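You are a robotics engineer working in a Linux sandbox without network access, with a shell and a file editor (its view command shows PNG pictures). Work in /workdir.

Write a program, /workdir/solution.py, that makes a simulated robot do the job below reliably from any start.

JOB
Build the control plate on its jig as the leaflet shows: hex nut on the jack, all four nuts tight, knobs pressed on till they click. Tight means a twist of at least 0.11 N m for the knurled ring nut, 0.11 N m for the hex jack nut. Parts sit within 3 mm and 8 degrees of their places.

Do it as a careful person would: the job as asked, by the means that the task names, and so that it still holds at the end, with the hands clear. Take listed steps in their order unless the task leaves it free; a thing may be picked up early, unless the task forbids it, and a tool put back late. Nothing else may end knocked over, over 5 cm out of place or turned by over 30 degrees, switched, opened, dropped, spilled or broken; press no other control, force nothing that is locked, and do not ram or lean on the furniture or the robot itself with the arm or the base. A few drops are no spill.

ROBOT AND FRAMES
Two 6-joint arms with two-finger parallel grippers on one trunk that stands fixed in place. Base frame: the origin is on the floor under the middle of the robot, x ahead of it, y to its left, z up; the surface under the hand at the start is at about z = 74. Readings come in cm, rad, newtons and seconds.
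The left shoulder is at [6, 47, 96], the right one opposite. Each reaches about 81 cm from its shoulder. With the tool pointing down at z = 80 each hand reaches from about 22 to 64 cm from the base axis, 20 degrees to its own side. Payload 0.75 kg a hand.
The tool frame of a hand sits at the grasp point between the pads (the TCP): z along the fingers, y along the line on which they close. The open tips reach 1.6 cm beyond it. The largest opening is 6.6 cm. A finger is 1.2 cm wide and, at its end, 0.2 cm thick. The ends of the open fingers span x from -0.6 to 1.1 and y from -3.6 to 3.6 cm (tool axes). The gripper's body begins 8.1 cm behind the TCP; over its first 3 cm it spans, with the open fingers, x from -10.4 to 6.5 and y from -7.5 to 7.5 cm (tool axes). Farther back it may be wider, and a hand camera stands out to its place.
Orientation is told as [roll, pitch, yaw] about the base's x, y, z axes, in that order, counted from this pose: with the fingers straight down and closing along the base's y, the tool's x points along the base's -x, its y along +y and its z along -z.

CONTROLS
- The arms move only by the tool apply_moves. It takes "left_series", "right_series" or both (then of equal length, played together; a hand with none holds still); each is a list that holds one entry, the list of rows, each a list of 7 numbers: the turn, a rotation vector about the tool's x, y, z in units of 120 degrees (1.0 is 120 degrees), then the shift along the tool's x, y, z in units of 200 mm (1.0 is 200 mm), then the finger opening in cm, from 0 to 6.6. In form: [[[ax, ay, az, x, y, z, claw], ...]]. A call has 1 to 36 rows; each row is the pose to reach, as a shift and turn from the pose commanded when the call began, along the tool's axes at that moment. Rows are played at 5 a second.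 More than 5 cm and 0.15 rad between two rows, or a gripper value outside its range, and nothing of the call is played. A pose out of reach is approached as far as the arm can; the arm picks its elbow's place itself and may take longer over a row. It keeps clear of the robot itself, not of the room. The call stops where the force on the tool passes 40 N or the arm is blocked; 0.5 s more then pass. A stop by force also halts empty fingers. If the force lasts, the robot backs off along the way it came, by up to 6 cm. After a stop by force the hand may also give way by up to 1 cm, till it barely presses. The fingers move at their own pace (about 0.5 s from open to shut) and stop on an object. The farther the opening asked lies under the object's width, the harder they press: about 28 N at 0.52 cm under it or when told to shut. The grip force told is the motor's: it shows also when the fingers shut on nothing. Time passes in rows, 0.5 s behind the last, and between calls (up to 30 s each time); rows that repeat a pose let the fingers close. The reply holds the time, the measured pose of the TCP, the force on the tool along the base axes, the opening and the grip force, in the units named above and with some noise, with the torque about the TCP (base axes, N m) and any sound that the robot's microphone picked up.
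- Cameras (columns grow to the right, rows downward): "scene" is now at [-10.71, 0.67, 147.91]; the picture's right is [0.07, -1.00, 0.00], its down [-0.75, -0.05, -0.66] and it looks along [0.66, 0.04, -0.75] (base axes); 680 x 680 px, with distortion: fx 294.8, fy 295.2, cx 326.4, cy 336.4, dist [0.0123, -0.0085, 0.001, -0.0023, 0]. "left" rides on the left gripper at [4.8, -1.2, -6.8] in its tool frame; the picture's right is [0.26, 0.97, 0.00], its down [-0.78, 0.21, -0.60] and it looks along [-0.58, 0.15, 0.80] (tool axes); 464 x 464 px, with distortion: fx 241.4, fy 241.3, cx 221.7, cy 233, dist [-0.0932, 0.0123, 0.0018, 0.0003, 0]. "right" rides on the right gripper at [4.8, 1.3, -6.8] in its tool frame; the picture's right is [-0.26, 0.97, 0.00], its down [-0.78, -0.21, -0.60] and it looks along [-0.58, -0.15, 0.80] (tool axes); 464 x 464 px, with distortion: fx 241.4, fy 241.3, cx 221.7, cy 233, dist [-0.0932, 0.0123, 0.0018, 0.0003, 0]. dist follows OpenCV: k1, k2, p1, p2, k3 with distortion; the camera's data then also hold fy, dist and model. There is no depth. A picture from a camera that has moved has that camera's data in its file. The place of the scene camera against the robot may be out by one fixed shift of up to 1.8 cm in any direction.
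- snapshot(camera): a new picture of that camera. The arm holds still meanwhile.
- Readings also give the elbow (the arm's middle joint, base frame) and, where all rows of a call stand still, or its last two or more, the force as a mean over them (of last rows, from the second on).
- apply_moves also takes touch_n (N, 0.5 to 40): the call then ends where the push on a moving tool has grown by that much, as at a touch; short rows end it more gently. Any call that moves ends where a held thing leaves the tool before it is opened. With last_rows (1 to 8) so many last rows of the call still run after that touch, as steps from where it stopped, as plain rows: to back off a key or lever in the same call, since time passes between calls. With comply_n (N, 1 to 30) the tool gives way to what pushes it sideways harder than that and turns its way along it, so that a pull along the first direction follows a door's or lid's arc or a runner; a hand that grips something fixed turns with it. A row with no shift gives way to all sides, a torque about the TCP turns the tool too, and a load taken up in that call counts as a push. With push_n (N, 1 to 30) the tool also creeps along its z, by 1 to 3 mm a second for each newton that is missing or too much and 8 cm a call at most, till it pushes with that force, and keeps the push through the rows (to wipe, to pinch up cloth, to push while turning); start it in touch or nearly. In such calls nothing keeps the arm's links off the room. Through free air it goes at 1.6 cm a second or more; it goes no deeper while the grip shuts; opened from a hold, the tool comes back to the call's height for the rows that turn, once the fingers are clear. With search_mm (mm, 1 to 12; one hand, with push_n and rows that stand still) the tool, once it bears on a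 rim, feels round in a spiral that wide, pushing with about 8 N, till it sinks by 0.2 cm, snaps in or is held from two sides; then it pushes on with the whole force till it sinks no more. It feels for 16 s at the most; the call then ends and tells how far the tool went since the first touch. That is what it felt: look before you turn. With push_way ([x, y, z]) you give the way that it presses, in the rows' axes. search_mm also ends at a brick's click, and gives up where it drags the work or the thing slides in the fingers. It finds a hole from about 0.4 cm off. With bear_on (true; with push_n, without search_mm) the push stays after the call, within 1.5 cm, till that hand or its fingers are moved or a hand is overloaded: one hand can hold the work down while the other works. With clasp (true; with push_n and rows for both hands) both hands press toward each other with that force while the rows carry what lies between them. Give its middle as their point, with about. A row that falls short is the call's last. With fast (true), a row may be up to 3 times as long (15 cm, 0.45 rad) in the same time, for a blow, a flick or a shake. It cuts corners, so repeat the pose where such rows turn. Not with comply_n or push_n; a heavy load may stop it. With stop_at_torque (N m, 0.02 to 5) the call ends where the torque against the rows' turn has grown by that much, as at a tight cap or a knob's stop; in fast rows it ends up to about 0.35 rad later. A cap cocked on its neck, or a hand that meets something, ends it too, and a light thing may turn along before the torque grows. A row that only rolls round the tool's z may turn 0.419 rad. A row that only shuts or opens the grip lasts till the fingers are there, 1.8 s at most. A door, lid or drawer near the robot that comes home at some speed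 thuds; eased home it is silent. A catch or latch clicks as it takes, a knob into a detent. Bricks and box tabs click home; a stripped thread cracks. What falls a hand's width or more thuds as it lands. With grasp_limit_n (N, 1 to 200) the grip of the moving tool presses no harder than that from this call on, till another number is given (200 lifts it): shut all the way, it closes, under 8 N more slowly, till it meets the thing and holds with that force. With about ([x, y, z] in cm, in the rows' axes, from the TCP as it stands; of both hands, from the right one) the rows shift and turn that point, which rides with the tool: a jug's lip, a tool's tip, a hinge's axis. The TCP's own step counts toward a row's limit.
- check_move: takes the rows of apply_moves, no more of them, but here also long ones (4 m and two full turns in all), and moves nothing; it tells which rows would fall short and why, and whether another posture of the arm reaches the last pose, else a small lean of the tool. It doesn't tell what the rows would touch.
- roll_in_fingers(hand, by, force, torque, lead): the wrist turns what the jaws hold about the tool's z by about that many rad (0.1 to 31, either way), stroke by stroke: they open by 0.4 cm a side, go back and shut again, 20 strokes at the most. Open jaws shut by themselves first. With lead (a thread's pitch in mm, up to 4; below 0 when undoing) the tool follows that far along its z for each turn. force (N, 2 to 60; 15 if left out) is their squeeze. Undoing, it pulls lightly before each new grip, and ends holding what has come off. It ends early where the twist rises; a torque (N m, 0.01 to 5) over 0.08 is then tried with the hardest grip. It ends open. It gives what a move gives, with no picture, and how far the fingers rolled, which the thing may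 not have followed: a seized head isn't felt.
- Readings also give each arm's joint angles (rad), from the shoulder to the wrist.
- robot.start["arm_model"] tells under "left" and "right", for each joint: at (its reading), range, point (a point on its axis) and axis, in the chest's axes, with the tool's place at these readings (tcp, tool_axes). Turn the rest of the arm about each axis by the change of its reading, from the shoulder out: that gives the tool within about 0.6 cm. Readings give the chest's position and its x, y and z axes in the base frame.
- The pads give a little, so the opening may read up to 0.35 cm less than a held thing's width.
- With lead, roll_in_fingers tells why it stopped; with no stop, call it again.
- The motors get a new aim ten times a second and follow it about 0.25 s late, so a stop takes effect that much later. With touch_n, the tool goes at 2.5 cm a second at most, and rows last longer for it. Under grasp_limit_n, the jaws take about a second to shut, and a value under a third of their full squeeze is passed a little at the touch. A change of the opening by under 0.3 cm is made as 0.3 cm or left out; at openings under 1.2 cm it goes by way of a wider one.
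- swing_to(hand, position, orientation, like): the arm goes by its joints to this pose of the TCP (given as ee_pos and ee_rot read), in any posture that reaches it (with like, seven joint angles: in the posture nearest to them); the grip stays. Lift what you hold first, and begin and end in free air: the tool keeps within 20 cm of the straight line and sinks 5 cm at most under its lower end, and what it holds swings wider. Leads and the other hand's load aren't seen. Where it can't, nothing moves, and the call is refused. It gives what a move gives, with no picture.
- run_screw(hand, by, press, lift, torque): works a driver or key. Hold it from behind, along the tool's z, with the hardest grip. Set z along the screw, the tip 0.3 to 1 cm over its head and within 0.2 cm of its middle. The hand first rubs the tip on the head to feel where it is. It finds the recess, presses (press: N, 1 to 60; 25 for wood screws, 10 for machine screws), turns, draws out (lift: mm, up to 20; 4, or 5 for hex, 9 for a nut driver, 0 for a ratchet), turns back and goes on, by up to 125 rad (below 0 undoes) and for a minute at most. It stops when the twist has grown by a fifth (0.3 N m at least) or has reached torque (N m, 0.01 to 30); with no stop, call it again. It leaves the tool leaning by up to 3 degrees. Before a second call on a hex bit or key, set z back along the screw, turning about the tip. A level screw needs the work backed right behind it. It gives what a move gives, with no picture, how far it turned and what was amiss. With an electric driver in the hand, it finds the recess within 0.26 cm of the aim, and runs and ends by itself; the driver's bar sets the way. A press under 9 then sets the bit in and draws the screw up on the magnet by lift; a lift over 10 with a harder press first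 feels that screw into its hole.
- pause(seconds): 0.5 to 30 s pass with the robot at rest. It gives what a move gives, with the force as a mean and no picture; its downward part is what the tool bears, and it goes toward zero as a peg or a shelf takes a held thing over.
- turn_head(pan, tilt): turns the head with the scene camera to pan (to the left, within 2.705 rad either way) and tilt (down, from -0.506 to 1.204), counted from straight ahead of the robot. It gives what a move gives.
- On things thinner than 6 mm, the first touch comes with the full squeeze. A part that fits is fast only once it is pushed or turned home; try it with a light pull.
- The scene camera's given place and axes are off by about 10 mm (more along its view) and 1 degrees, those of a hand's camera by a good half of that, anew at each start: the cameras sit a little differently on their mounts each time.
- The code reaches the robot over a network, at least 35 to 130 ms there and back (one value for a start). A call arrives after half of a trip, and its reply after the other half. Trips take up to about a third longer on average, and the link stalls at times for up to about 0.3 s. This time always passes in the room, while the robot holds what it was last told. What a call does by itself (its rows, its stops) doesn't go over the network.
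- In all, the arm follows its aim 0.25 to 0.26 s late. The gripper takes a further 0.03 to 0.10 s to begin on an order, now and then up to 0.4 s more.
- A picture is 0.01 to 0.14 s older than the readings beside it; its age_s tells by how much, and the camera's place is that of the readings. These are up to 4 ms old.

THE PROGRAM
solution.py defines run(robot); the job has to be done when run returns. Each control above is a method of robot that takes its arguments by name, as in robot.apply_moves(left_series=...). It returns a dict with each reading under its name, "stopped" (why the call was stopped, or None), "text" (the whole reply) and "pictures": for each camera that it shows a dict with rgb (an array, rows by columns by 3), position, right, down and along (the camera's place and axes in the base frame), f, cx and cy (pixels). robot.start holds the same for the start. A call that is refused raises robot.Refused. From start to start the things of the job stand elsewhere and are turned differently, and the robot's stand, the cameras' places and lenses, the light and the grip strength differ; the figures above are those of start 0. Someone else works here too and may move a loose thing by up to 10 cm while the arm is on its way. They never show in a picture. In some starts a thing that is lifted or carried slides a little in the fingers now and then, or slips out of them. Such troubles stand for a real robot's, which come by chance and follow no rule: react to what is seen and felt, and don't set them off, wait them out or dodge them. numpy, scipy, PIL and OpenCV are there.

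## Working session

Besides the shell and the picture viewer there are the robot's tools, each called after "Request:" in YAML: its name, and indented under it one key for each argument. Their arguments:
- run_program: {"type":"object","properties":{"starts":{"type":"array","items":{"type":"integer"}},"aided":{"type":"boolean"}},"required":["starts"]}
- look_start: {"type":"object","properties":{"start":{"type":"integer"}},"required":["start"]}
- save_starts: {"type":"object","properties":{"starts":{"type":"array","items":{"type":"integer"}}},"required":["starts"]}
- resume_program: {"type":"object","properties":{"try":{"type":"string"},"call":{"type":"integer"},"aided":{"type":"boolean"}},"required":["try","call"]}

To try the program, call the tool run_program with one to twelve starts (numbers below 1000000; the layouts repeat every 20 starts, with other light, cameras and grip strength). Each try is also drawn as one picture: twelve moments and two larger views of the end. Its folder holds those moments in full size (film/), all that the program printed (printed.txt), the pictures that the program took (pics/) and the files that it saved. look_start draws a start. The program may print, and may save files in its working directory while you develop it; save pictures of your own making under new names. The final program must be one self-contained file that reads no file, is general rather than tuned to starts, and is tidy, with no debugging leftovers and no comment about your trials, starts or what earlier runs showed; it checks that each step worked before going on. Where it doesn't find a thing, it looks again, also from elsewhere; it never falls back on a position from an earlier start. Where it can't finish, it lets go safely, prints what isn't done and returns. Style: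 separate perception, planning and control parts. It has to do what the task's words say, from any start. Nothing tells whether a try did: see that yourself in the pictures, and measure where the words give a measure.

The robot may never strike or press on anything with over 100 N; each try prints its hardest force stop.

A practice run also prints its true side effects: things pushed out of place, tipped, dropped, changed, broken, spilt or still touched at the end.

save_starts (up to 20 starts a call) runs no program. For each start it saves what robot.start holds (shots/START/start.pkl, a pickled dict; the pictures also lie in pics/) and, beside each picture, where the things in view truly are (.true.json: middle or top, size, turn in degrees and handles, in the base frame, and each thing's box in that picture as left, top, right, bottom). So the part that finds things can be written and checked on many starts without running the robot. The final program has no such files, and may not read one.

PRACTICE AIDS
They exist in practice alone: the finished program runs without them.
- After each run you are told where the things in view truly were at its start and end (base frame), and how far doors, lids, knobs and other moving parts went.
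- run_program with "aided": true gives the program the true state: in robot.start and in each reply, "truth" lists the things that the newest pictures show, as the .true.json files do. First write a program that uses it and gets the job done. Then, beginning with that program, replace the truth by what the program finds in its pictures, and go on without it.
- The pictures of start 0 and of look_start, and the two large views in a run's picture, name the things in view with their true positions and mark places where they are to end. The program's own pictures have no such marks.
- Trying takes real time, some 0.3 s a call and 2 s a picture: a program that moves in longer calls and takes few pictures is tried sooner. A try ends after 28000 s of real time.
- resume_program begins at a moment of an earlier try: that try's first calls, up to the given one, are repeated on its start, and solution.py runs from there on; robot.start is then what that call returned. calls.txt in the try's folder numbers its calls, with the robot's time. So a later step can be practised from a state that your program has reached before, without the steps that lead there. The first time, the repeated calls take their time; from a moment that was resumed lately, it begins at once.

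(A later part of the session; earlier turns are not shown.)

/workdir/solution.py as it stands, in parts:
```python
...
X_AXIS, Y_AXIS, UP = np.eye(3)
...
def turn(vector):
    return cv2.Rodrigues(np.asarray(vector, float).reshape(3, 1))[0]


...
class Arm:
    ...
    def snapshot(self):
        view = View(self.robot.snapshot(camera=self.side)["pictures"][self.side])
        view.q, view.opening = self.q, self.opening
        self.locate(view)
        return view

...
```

View /workdir/v/m.png

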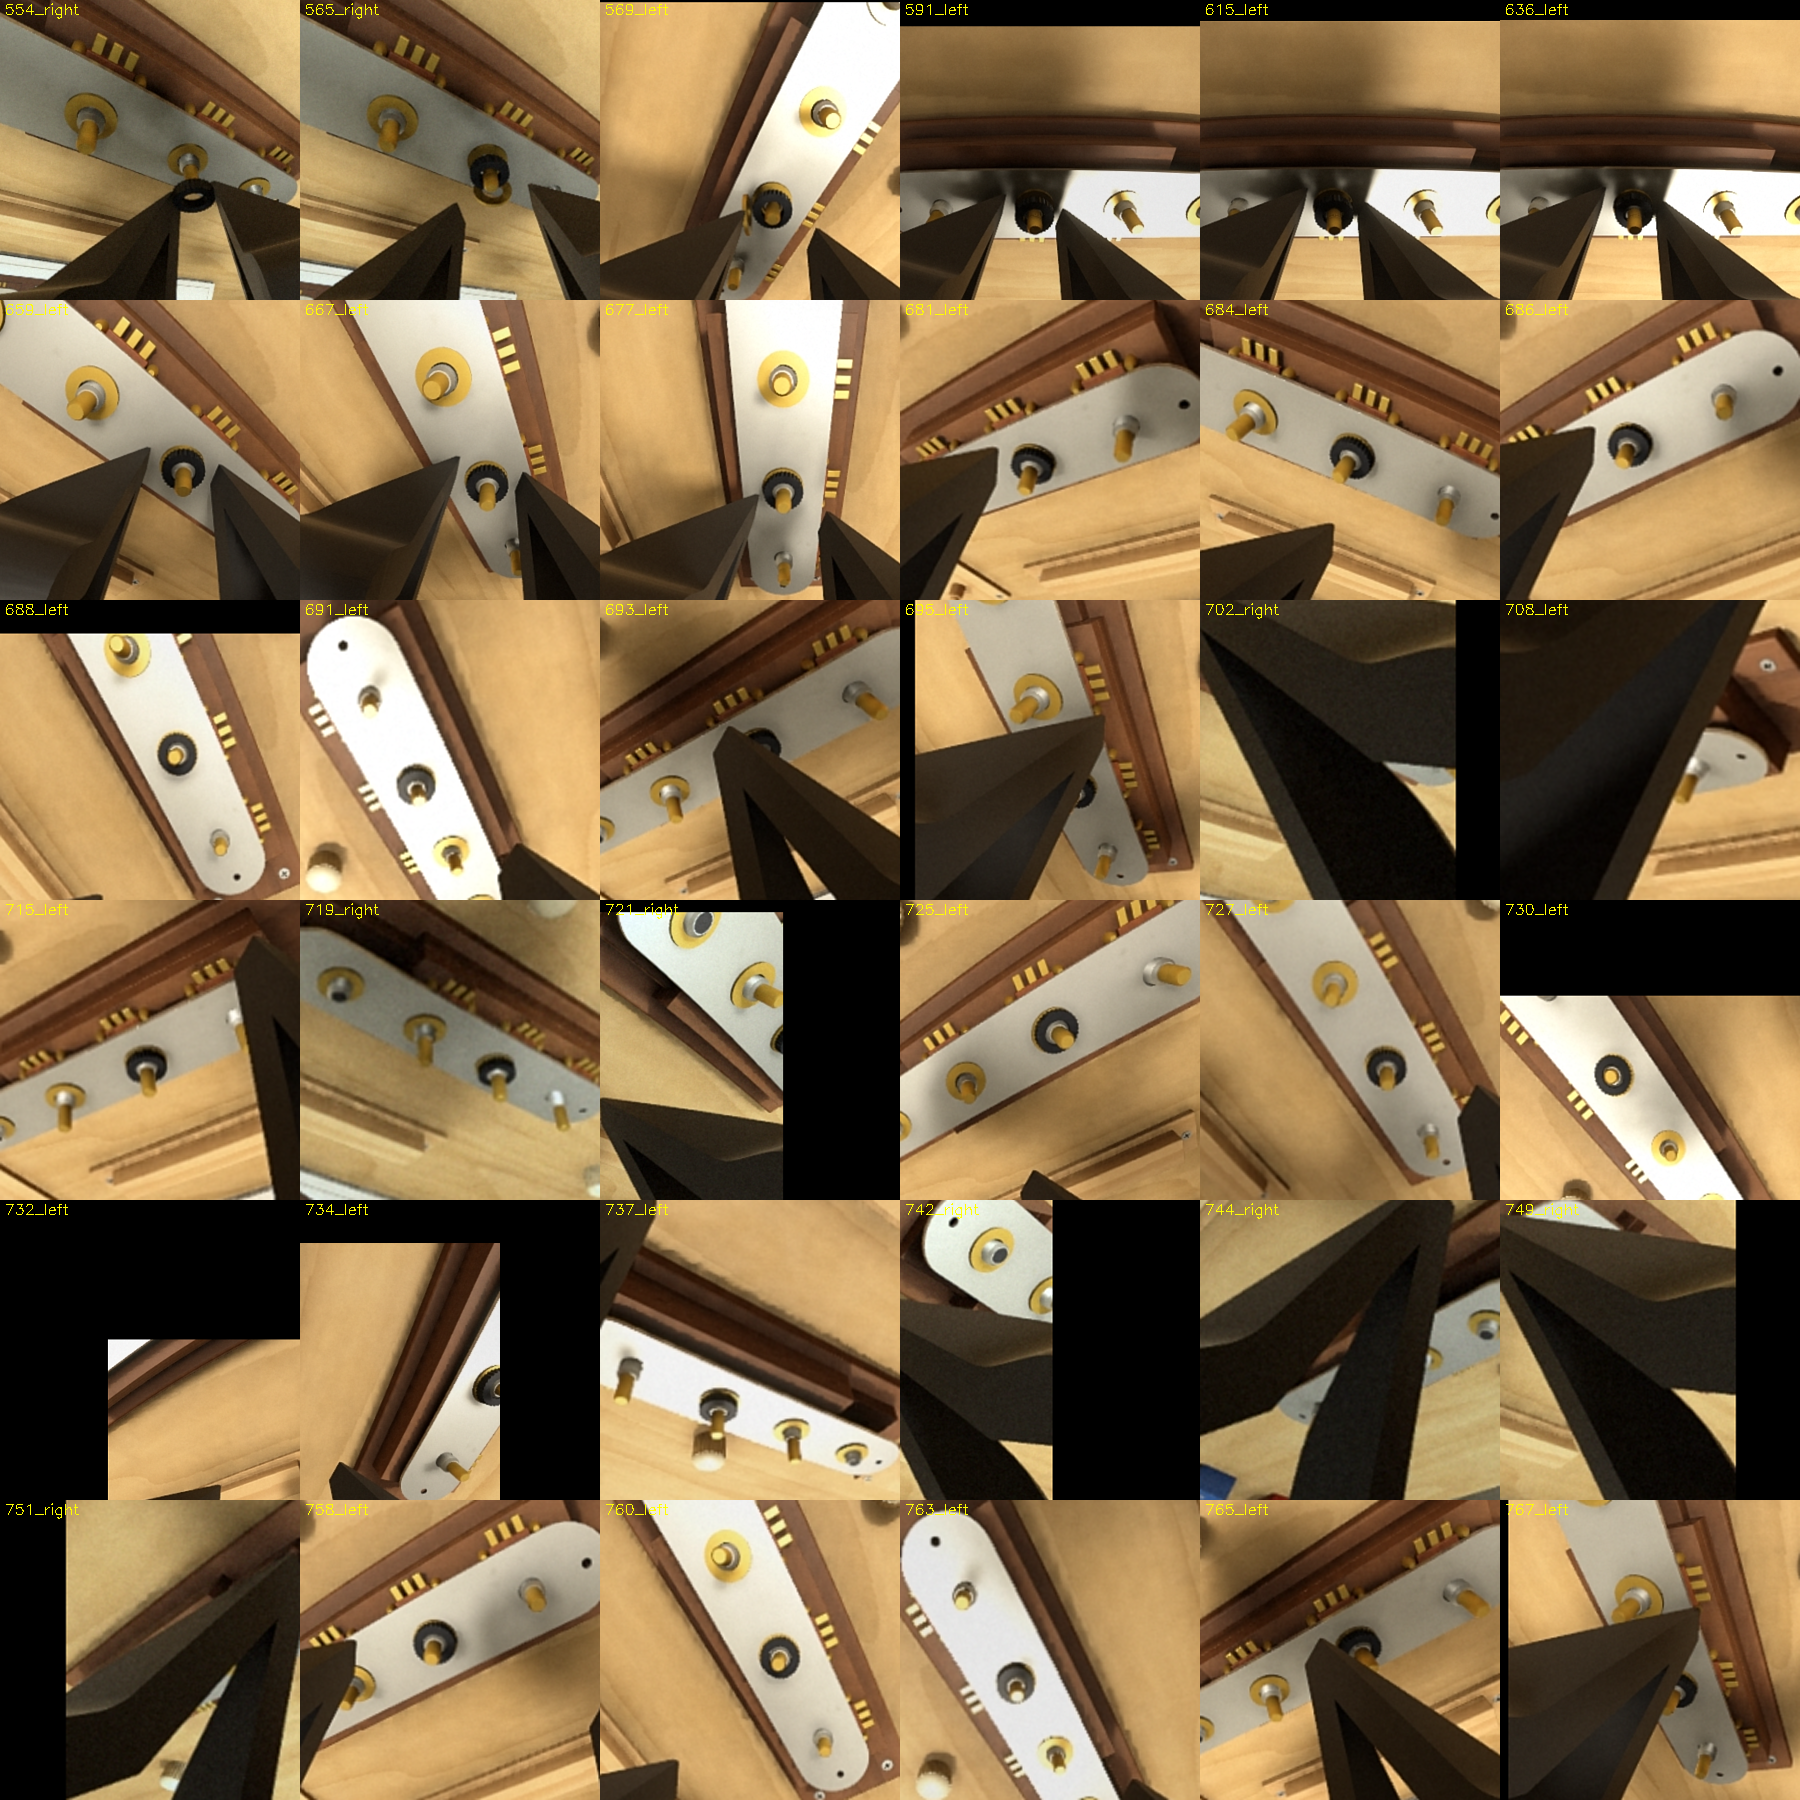

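```bash
cd /workdir; cat src/2_models.py; cat src/6_see.py
```

```text
# ============================================================ the station and its parts
# The work frame has its origin on the bench under the middle of the jig, x away from the robot.

BENCH_HEIGHT = 74.0
POST_Y = (6.3, 2.1, -2.1, -6.3)             # three pots and the jack
BLOCK_TOP, LOW_BLOCK_TOP, BOARD_TOP = 2.48, 1.64, 0.5
POT_FLOOR, JACK_FLOOR = 1.8, 0.78
PLATE_SEAT, WASHER_SEAT, NUT_SEAT, KNOB_SEAT = 3.08, 3.28, 3.43, 4.03
BUSHING_TOP, SHAFT_TOP, PIN_TOP = 3.88, 4.98, 1.92
PLATE_STAND = np.array([12.0, 0.0, 1.7])
PEG_X = (-2.6, 1.8, 6.2, 10.6)
WASHER_PEG_Y, NUT_PEG_Y, PEG_TOP = -15.9, -21.5, 1.6
PEGS = [np.array([x, y, PEG_TOP]) for y in (WASHER_PEG_Y, NUT_PEG_Y) for x in PEG_X]
LEANING = pose((1.17, 0, -0.52), turn(Y_AXIS * deg(41)))     # a ring that leans on a peg
BENCH = (-20.0, 19.0)                       # from its front edge to the leaflets
LEAFLET_FOOT, LEAFLET_SLANT = 18.0, 0.65
BOARD = (-5.97, 13.97, -23.97, -13.03)
JIG_SCREWS = [circle(0.32, x, y, 12) for x in (-2.2, 2.2) for y in (-10.41, 10.41)]
BOARD_SCREWS = [circle(0.32, x, y, 12) for x in (-5.3, 13.3) for y in (-23.29, -13.7)]


def jig_solids():
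    pockets = [circle(1.24, 0, y, 32) for y in POST_Y[:3]]
    socket = rectangle(-0.86, 0.86, POST_Y[3] - 1.01, POST_Y[3] + 1.01)
    pins = [prism(circle(0.12, -1.77, y + side, 8), BLOCK_TOP, 2.97, "brass")
            for y in POST_Y[:3] for side in (-1.05, 1.05)]
    return [prism(rectangle(-3.39, 3.39, -11.48, 11.48), 0, 0.77, "walnut", JIG_SCREWS, 0.4),
            prism(rectangle(-2.59, 2.59, -4.2, 8.6), 0.77, BLOCK_TOP - 0.02, "walnut", pockets, 0.4),
            prism(rectangle(-1.97, 1.97, -8.58, -4.2), 0.77, LOW_BLOCK_TOP - 0.02, "walnut", [socket], 0.3),
            *pins]


def board_solids():
    solids = [prism(rectangle(*BOARD), 0, BOARD_TOP - 0.02, "wood", BOARD_SCREWS, 0.5)]
    for x in PEG_X:
        for y in (WASHER_PEG_Y, NUT_PEG_Y):
            solids += [prism(circle(0.58, x, y, 12), BOARD_TOP, PEG_TOP - 0.04, "wood", step=0.4),
                       prism(circle(0.27, x, y, 8), PEG_TOP - 0.04, PIN_TOP, "wood", step=0.4)]
    return solids


def pot_solids():
    lugs = [prism(rectangle(-2.49, -1.96, y - 0.145, y + 0.145), 0.9, 0.97, "brass", step=0.15)
            for y in (-0.52, 0, 0.52)]
    return [prism(circle(1.2, sides=32), 0, 1.08, "steel"),
            prism(circle(0.82), 1.08, 1.28, "steel"),
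            lathe([(0.447, 1.28), (0.447, 1.9), (0.3, 2.08)], "steel"),
            prism(circle(0.275, sides=16), 2.08, 3.18, "brass", step=0.15),
            prism(rectangle(-1.96, -0.8, -0.79, 0.79), 0.9, 1.03, "orange", step=0.15), *lugs]


def jack_solids():
    return [prism(rectangle(-0.78, 0.78, -0.93, 0.93), 0, 2.09, "black", step=0.15),
            prism(circle(0.795), 2.09, 2.2, "steel"),
            lathe([(0.445, 2.2), (0.445, 2.85), (0.34, 3.05)], "steel"),
            prism(circle(0.275, sides=16), 3.0, 3.1, "black")]


def plate_solids():
    a = np.linspace(0, np.pi, 17)
    end = np.c_[1.8 * np.cos(a), 7.6 + 1.8 * np.sin(a)]
    holes = [circle(0.48, 0, y, 16) for y in POST_Y] + [circle(0.18, 0, y, 10) for y in (-8.51, 8.51)]
    return [prism(np.vstack([end, -end]), 0, 0.2, "steel", holes, 0.4, through=True)]


def ring_solids(outline, hole, height, tone):
    return [prism(outline, 0, height, tone, [circle(hole, sides=20)], 0.15, through=True)]


class Kind:
    """A sort of part: its shape, where the finger tips take it and how it may be turned."""

    def __init__(self, name, solids, grip_width, grip_height, leeway, easy_lean, period=None, outline=0.43):
        self.name, self.shape = name, Shape(solids)
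        self.grip_width, self.grip_height = grip_width, grip_height
        self.leeway = leeway            # how much higher the tips may take it, or let it go
        self.easy_lean = deg(easy_lean)
        self.period = period            # turn after which it looks the same; None if round
        self.height = self.shape.corners[:, 2].max()
        self.core = solids[0].middle    # the middle of its main body
        self.slide = self.height - grip_height      # how far it may slide down before it leaves the fingers
        self.outline = outline          # the least share of its outline that shows where it truly is


class Part:
    """A part at pose T; score tells how well it was seen, and from how far."""

    fallen = False                      # whether it was found by the search that allows any way up

    def __init__(self, kind, T, score=0.0, distance=0.0):
        self.kind, self.T, self.score, self.distance = kind, T, score, distance
        self.turned = 0.0               # how far a nut has been screwed on

    @property
    def middle(self):
        return carry(self.T, UP * self.kind.height / 2)

    @property
    def body(self):
        return self.kind.shape, self.T


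class Relief:
    """The height of the highest thing over each cell of the bench."""

    CELL, CORNER, SIZE = 0.15, np.array([-30.0, -50.0]), (480, 700)

    def __init__(self, bodies=()):
        self.grid = np.zeros(self.SIZE, np.float32)
        for shape, T in bodies:
            for solid in shape.solids:
                corners = carry(T, solid.corners)
                cells = (corners[:, :2] - self.CORNER) / self.CELL
                low = np.maximum(cells.min(0).astype(int), 0)
                patch = self.grid[low[0]:max(0, int(cells[:, 0].max()) + 2), low[1]:max(0, int(cells[:, 1].max()) + 2)]
                if patch.size:
                    np.maximum(patch, fill(patch.shape, (cells - low)[:, ::-1]) * corners[:, 2].max(), out=patch)

    @classmethod
    def cells(cls, points):
        index = np.clip(np.rint((points[..., :2] - cls.CORNER) / cls.CELL).astype(int), 0, np.array(cls.SIZE) - 1)
        return index[..., 0], index[..., 1]

    def at(self, points):
        return self.grid[self.cells(points)]


STATION = Shape(jig_solids() + board_solids())
STAND = Shape([prism(rectangle(10.4, 13.6, -8.55, 8.55), 0, 0.2, "wood", step=0.5),
               prism(rectangle(11.2, 12.8, -7.6, 7.6), 0.2, 1.7, "wood", step=0.5)])
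PLATFORM = Shape([prism(rectangle(0, 20, -45, 45), 0, 82.9, step=20)])      # the robot's own, in the base frame
# Where the fingers would close on something else instead of the plate.
FOOT_OF_STAND = Shape([prism(rectangle(9, 15, -9.4, 9.4), 0, 0.55, step=20)])
TOP_OF_JIG = Shape([prism(rectangle(-3.4, 3.4, -9.4, 9.4), 0, 2.85, step=20)])
SCREW_HEADS = Shape([prism(head, z - 0.05, z, "steel")
                     for heads, z in ((JIG_SCREWS, 0.77), (BOARD_SCREWS, BOARD_TOP - 0.02)) for head in heads])
FIXTURES = [(STATION, np.eye(4)), (STAND, np.eye(4))]
POT = Kind("pot", pot_solids(), 0.89, 1.48, 0.1, 16, 2 * np.pi)
JACK = Kind("jack", jack_solids(), 0.89, 2.4, 0.1, 16, np.pi)
PLATE = Kind("plate", plate_solids(), 3.6, -0.65, 0.75, 30, np.pi)
WASHER = Kind("washer", ring_solids(circle(0.89, sides=32), 0.48, 0.15, "brass"), 1.78, -0.12, 0.22, 20)
RING_NUT = Kind("ring nut", ring_solids(circle(0.83, sides=32), 0.45, 0.4, "black"), 1.66, -0.05, 0.2, 22)
HEX_NUT = Kind("hex nut", ring_solids(circle(0.866, sides=6), 0.46, 0.4, "steel"), 1.6, -0.05, 0.2, 22, np.pi / 3)
KNOB = Kind("knob", [lathe(((0.98, 0), (0.98, 1.45), (0.7, 1.67), (0.3, 1.79)), "cream")], 1.96, 0.35, 0.5, 20,
            outline=0.33)
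PLATE_FACE = np.array(list(itertools.product(np.linspace(-1.7, 1.7, 18), np.linspace(-8.6, 8.6, 60), [0])))
RINGS, TALL_PARTS = (WASHER, RING_NUT, HEX_NUT), (POT, JACK, KNOB)
NUTS = (RING_NUT, HEX_NUT)


class Step:
    """One part's way onto the jig, told by the heights of its underside."""

    def __init__(self, kind, y, gate, release, rest, slack, tilt):
        self.kind, self.y = kind, y
        self.gate = gate                # where it may catch on a rim
        self.release = release          # where it is let go
        self.rest = rest                # where it then comes to rest
        self.slack, self.tilt = slack, deg(tilt)    # how much higher, and how tilted, it may be seen there

    def pose(self, z, yaw=0.0):
        return upright((0, self.y, z), yaw)

    def covers(self, other):
        return self.rest > other.rest and (self.y == other.y or PLATE in (self.kind, other.kind))


POT_STEPS = [Step(POT, y, BLOCK_TOP, POT_FLOOR, POT_FLOOR, 0.16, 3) for y in POST_Y[:3]]
PLATE_STEP = Step(PLATE, 0, SHAFT_TOP, 3.4, PLATE_SEAT, 0.14, 4.5)
# The leaflet's stages, in their order; within a stage the order is free.
STAGES = (POT_STEPS,
          [Step(JACK, POST_Y[3], LOW_BLOCK_TOP, JACK_FLOOR, JACK_FLOOR, 0.16, 3.5)],
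          [PLATE_STEP],
          [Step(WASHER, y, SHAFT_TOP, 3.65, WASHER_SEAT, 0.2, 7) for y in POST_Y[:3]]
          + [Step(WASHER, POST_Y[3], BUSHING_TOP, 3.55, WASHER_SEAT, 0.2, 7)],
          [Step(RING_NUT, y, SHAFT_TOP, 3.95, 3.85, 0.35, 15) for y in (POST_Y[1], POST_Y[2], POST_Y[0])]
          + [Step(HEX_NUT, POST_Y[3], None, 3.75, 3.9, 0.25, 10)],
          [Step(KNOB, y, SHAFT_TOP, 4.25, KNOB_SEAT, 0.5, 10) for y in POST_Y[:3]])

# The hand, in its tool frame.
TIP_Z, TIP_X0, TIP_X1 = 1.55, -0.1, 0.87
TIP = np.array([(TIP_X0 + TIP_X1) / 2, 0, TIP_Z])
FINGER_END = np.array([(TIP_X1, 0, TIP_Z), (TIP_X0, 0, TIP_Z), (TIP_X1, 0.21, TIP_Z), (TIP_X0, 0.21, TIP_Z),
                       (1.68, 0.39, -2.5), (-1.56, 0.39, -2.5), (1.68, 1.99, -2.5), (-1.56, 1.2, -2.5)])
FINGER_ROOT = np.vstack([FINGER_END[4:], [(3.4, 0.7, -5.5), (3.4, 3.2, -5.5), (-2.6, 0.7, -5.5), (-2.6, 2.6, -5.5),
                                          (2.0, 0.8, -8.1), (2.0, 3.2, -8.1), (-2.6, 0.8, -8.1), (-2.6, 3.2, -8.1)]])
HAND_BODY = Shape([prism(rectangle(-2.8, 3.0, -7.5, 7.5), -13, -8.1, step=1.5),
                   prism(rectangle(3.0, 6.5, -2.8, 2.8), -11, -6.6, step=1.5),
                   prism(rectangle(-10.4, -2.8, -2.6, 2.6), -13, -8.1, step=1.5)])
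FINGER = Shape([Solid(FINGER_END, "black", 0.12), Solid(FINGER_ROOT, "black", 1.0)])
OTHER_FINGER = Shape([Solid(s.corners * [1, -1, 1], "black", step) for s, step in zip(FINGER.solids, (0.12, 1.0))])


def fingers_at(tool, opening):
    """Both fingers as (shape, pose)."""
    return [(FINGER, tool @ pose((0, opening / 2, 0))), (OTHER_FINGER, tool @ pose((0, -opening / 2, 0)))]


def finger_ends(tool, opening):
    """How low the gripping edge of each finger reaches."""
    return np.array([carry(T, FINGER_END[:2])[:, 2].min() for _, T in fingers_at(tool, opening)])


# ============================================================ perception: the arms' true places, and what lies where

def sight_fingers(arm, view):
    """Refine the camera's mount from the outline of the fingers."""
    cal = arm.cal
    ends = Shape([Solid(carry(T, shape.solids[0].corners), step=0.12)
                  for shape, T in fingers_at(np.eye(4), view.opening)])
    view.T, view.screens = cal.mount.copy(), []
    front = np.vstack([np.einsum("nkj,nj->nk", s.normals, view.eye - s.points) > 0 for s in ends.solids])
    keep = (front[:, 0] != front[:, 1]) & (ends.points[:, 2] > -1.8)
    spread = cal.spread[12:, 12:] + cal.SIGHTING
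    starts = [np.eye(4)]
    if spread[:3, :3].trace() > 0.2 ** 2:
        sight, index = unit(TIP - view.eye), np.flatnonzero(keep)
        starts = []
        for depth in (-0.9, -0.45, 0, 0.45, 0.9):
            T = pose(sight * depth)
            shift, _ = best_shift(view, *view.trace(ends, T, index)[1:], 40)
            tip = carry(T, TIP)
            starts.append(shifted(T, view.eye + view.rays(view.pixels(tip) + shift)[0] * norm(tip - view.eye) - tip))
    fit = max((fit_shape([view], ends, np.eye(4), spread, view.eye, reaches=WIDE, start=T, keep=keep) for T in starts),
              key=lambda f: f.score)
    if fit.score > 0.6:
        cal.learn_mount(inverse(fit.T) @ view.T, fit.information / 4)
    arm.locate(view)


def sight_station(arm, view, others=()):
    """Refine the calibration from the jig and the peg board, if the view shows them."""
    cal = arm.cal
    index = view.visible(STATION, np.eye(4), others)
    if len(index) < 60:
        return
    pivot = STATION.points[index].mean(0)
    doubt = cal.doubt(view.q, pivot)
    points, _, normals, _ = view.trace(STATION, np.eye(4), index)
    J = view.leverage(points, normals, pivot)
    blur = np.sqrt(np.percentile(((J @ doubt) * J).sum(1), 80))
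    start = None
    if blur > 1.5:
        sight = unit(pivot - view.eye)
        roll = 2.5 * np.sqrt(sight @ doubt[3:, 3:] @ sight)
        rolls = np.linspace(-roll, roll, 2 * int(roll / 0.03) + 1) if roll > 0.03 else (0,)
        start = swing_onto(view, STATION, np.eye(4), min(3 * blur, 50), rolls, others)
    reaches = (6, 5, 4) + WIDE if blur > 3 else WIDE if blur > 0.7 else FINE
    fit = fit_shape([view], STATION, np.eye(4), doubt * 2, pivot, others, reaches, start)
    if fit.score > 0.55 and fit.amount > 40:
        # Undo the pull of the prior, so that the filter does not count it twice.
        step = untwist(fit.T, pivot)
        information = fit.information / 4
        step += np.linalg.solve(fit.information + 1e-3 * np.eye(6), np.linalg.solve(doubt * 2, step))
        cal.learn_camera(view.q, inverse(twist(step, pivot)) @ view.T, information, pivot)
        arm.locate(view)
        view.placed = True
    note('station', arm.side, blur, fit.score, fit.amount, untwist(fit.T, pivot))


def sight_held(view, kind, grip, others):
    """The pose in the tool frame of a part that is held, where it was or where it has slid to, and its score."""
    frame, down = np.kron(np.eye(2), view.tool[:3, :3]), -view.tool[2, :3]

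    def fit(handicap, spread, drop=0.0, x=0.0, pitch=0.0):
        part = Part(kind, view.tool @ twist(np.r_[down * drop + X_AXIS * x, 0, pitch, 0], TIP) @ grip)
        part = refit(view, part, frame @ np.diag(np.square(spread)) @ frame.T, others)
        return part.score - handicap, part

    slid, swung = (0.08, 0.05, 0.2, 0.02, 0.03, 0.08), (0.3, 0.05, 0.2, 0.03, 0.15, 0.08)
    drops, doubt = np.arange(0, kind.slide, 0.35), 0.09 if kind in TALL_PARTS else 0.04
    fits = [fit(0, (0.06, 0.04, 0.03, 0.015, 0.02, 0.03))]
    fits += [fit(handicap, spread, drop) for handicap, spread in ((0.03, slid), (doubt, swung)) for drop in drops]
    if max(part.score for _, part in fits) < 0.55:
        fits += [fit(doubt, swung, *guess)
                 for guess in itertools.product(drops[::2], (-0.6, -0.3, 0, 0.3, 0.6), (-0.4, 0, 0.4))]
    _, best = max(fits, key=lambda fit: fit[0])
    note('held', kind.name, fits[0][1].score, best.score, untwist(inverse(grip) @ inverse(view.tool) @ best.T, np.zeros(3)))
    SHOW(view, [best], 'held')
    return inverse(view.tool) @ best.T, best.score


SEATED, ASKEW, MISSING, HIDDEN = "seated", "askew", "missing", "hidden"
MOST_YAW = deg(6.5)


def sits_nearly(step, part):
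    return norm(part.T[:2, 3] - (0, step.y)) < 0.5 and tilt_of(part.T) < deg(20)


def sits_right(step, part):
    x, y, z = part.T[:3, 3] - step.pose(step.rest)[:3, 3]
    yaw = abs(wrap(yaw_of(part.T), 2 * np.pi if part.kind is POT else np.pi)) * (part.kind in (POT, JACK, PLATE))
    return np.hypot(x, y) < 0.25 and z < step.slack and tilt_of(part.T) < step.tilt and yaw < MOST_YAW


def sight_step(colours, step, expected, others, closely):
    """What a view tells of a step's part on the jig, and the part as it is seen."""
    view, kind = colours.view, step.kind
    share, area = colours.vouch(expected, others)
    if area < 0.3:
        return HIDDEN, expected
    if not closely:
        return SEATED if share > 0.35 else MISSING, expected
    lifts = (0, step.release + 0.15 - step.rest) if kind in (PLATE, WASHER) else (0,)
    starts = [step.pose(step.rest + lift, yaw_of(expected.T) * (kind is HEX_NUT)) for lift in lifts]
    starts += [expected.T] * (not np.allclose(expected.T, starts[0]))
    spread = loose(0.06, 0.08, 0.03, 0.12) if kind in (POT, JACK) else loose(0.08, 0.15, 0.05, 0.08)
    swing = {POT: 0.3, JACK: 0.15, HEX_NUT: 0.54}.get(kind, 0)
    part = max((refit(view, Part(kind, T), spread, others, swing=swing) for T in starts), key=lambda part: part.score)
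    share = max(share, colours.vouch(part, others)[0])
    verdict = MISSING if share < 0.45 else SEATED if sits_right(step, part) and part.score > kind.outline else ASKEW
    note('sight', kind.name, step.y, verdict, share, area, part.score, part.T[:3, 3], np.degrees(tilt_of(part.T)), np.degrees(yaw_of(part.T)))
    SHOW(view, [part], 'sight')
    return verdict, part


class Bench:
    """What is known to lie where."""

    def __init__(self):
        self.loose, self.built = [], {}     # parts on the bench; parts on the jig by their steps

    def all(self, kind):
        return [part for part in self.loose if part.kind is kind]

    def near(self, kind, point):
        return [part for part in self.all(kind) if norm(part.middle - point) < 2]

    def bodies(self, *without):
        return [part.body for part in [*self.built.values(), *self.loose] if part not in without]

    def take_in(self, view, kinds, centre, reach):
        """Bring the loose parts of some kinds up to date from a view round a place."""
        sought = [part for part in self.loose if part.kind in kinds and not part.fallen]
        known = FIXTURES + self.bodies(*sought)
        if PLATE in kinds:
            found = find_plate(view, centre, reach, known)
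        else:
            found = find_parts(view, kinds, centre, reach, known)
        for old in sought:
            distance = norm(old.middle - view.eye)
            rivals = [new for new in found if norm(new.middle - old.middle) < 1.4 or new.kind is PLATE]
            if rivals and old.distance and distance > 1.4 * old.distance:
                found = [new for new in found if new not in rivals]
            elif rivals or distance < 24 and norm((old.middle - centre)[:2]) < reach / 2:
                self.loose.remove(old)
        self.loose += found
        note('found', centre, [(p.kind.name, p.T[:3, 3].round(1).tolist(), round(np.degrees(yaw_of(p.T))), round(np.degrees(tilt_of(p.T))), round(float(p.score), 2)) for p in found])
        SHOW(view, found, 'found', False)

    def take_in_fallen(self, views, kind, point):
        """Bring the loose part at a point up to date from several views; gives it, if it is there."""
        sought = self.near(kind, point)
        known = FIXTURES + self.bodies(*sought)
        found = find_fallen(views, kind, point, known)
        self.loose = [part for part in self.loose if part not in sought or not (found or part.fallen)]
        self.loose += [found] if found else []
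        return found
```

```bash
cd /workdir; cp solution.py old/final058.py; cat > dev/seek.py <<'E'
from harness import *
def washers(r):
    t=r.get('truth')
    if isinstance(t,dict): t=t['things']
    return [(np.round(x['centre'],1).tolist()) for x in t or [] if 'washer' in x['name']]
def run(robot):
    print('start',washers(robot.start))
    print('scene',washers(robot.snapshot(camera='scene')))
    robot.apply_moves(left_series=[[[0,0,0,0,0,-k*0.1,3] for k in range(1,8)]])
    print('scene',washers(robot.snapshot(camera='scene')))
    def go(side,p,yaw,pitch=0):
        try:
            R=turn(UP*yaw)@turn(Y_AXIS*pitch)
            robot.swing_to(hand=side,position=list(map(float,p)),orientation=Rotation.from_matrix(R).as_euler('xyz').tolist())
            r=robot.snapshot(camera=side); print(side,p,yaw,pitch,[w for w in washers(r) if w[2]<77.2])
        except robot.Refused as e: print('refused',side,p,yaw,pitch)
    for p in [(45,5,90),(55,5,90),(55,20,90),(52,-8,90),(35,10,90)]:
        for yaw in (0,1.5,-1.5,2.8,-2.8): go('left',p,yaw,-0.3 if p[0]>50 else 0)
    go('left',(27,36,96),0)
    print('scene',washers(robot.snapshot(camera='scene')))
E
printf "import sys; sys.path.insert(0,'/workdir/dev')\nfrom seek import run\n" > solution.py
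```

```text
(no output)
```

Request:
resume_program:
  try: "058_start249"
  call: 541
  aided: true

```text
start 249: the program ran to its end; ended at 832 s after 44 calls; force stops 0; side effects: none; picture: runs/059_start249/film.png
truly, at the start (base frame, cm): control pot middle [33.0, -4.5, 75.6], turned 22.0 degrees; control pot middle [29.9, 13.0, 75.6], turned -64.0 degrees; control pot middle [48.9, 35.2, 75.6], turned 138.0 degrees; jack socket middle [62.0, 6.4, 75.5], turned -33.0 degrees; bare control plate middle [57.0, 5.0, 75.8], turned -90.0 degrees; brass washer middle [42.4, -10.9, 75.7], turned 90.0 degrees; brass washer middle [47.4, -12.5, 74.6], turned 100.0 degrees; brass washer middle [51.2, -10.9, 75.7], turned 90.0 degrees; brass washer middle [55.5, -12.9, 74.6], turned 88.0 degrees; knurled ring nut middle [42.4, -16.5, 75.8], turned 90.0 degrees; knurled ring nut middle [46.8, -16.5, 75.8], turned 90.0 degrees; knurled ring nut middle [51.2, -16.5, 75.8], turned 90.0 degrees; hex jack nut middle [55.6, -16.5, 75.8], turned 90.0 degrees; cream dome knob middle [37.2, 19.9, 74.9], turned 35.0 degrees; cream dome knob middle [37.7, 3.3, 74.9], turned 139.0 degrees; cream dome knob middle [53.1, 26.3, 74.9], turned 29.0 degrees
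truly, at the end (base frame, cm): control pot middle [44.3, 11.3, 77.4], turned -91.0 degrees; control pot middle [44.3, 2.9, 77.4], turned -90.0 degrees; bare control plate middle [44.9, 5.0, 77.1], turned -90.0 degrees; brass washer middle [44.9, -1.3, 77.3], turned 47.0 degrees; brass washer middle [45.0, 7.0, 77.3], turned -10.0 degrees; knurled ring nut middle [42.4, -16.5, 75.8], turned 90.0 degrees; knurled ring nut middle [45.0, 7.1, 78.0], turned -146.0 degrees; knurled ring nut middle [51.2, -16.5, 75.8], turned 90.0 degrees; hex jack nut middle [55.6, -16.5, 75.8], turned 90.0 degrees; cream dome knob middle [37.2, 19.9, 74.9], turned 35.0 degrees; cream dome knob middle [37.7, 3.3, 74.9], turned 139.0 degrees; cream dome knob middle [53.1, 26.3, 74.9], turned 29.0 degrees; red pickup middle [33.5, 42.5, 75.0], turned -87.0 degrees; blue pickup middle [41.5, 42.5, 75.0], turned -94.0 degrees; yellow lead middle [38.5, -32.5, 74.2]; blue lead middle [38.5, -44.0, 74.2]
start []
scene []
scene []
left (45, 5, 90) 0 0 [[20.6, 8.3, 4.7]]
left (45, 5, 90) 1.5 0 [[20.6, 8.3, 4.7]]
left (45, 5, 90) -1.5 0 [[20.6, 8.3, 4.7]]
left (45, 5, 90) 2.8 0 [[20.6, 8.3, 4.7]]
left (45, 5, 90) -2.8 0 [[20.6, 8.3, 4.7]]
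refused left (55, 5, 90) 0 -0.3
refused left (55, 5, 90) 1.5 -0.3
refused left (55, 5, 90) -1.5 -0.3
refused left (55, 5, 90) 2.8 -0.3
refused left (55, 5, 90) -2.8 -0.3
left (55, 20, 90) 0 -0.3 [[20.6, 8.3, 4.7]]
left (55, 20, 90) 1.5 -0.3 []
left (55, 20, 90) -1.5 -0.3 []
refused left (55, 20, 90) 2.8 -0.3
refused left (55, 20, 90) -2.8 -0.3
refused left (52, -8, 90) 0 -0.3
refused left (52, -8, 90) 1.5 -0.3
refused left (52, -8, 90) -1.5 -0.3
refused left (52, -8, 90) 2.8 -0.3
refused left (52, -8, 90) -2.8 -0.3
left (35, 10, 90) 0 0 []
left (35, 10, 90) 1.5 0 [[20.6, 8.3, 4.7]]
left (35, 10, 90) -1.5 0 [[20.6, 8.3, 4.7]]
left (35, 10, 90) 2.8 0 []
left (35, 10, 90) -2.8 0 []
left (27, 36, 96) 0 0 [[20.6, 8.3, 4.7]]
scene [[20.6, 8.3, 4.7], [44.9, -1.3, 77.3], [45.0, 7.0, 77.3], [45.0, 2.9, 77.3]]
```

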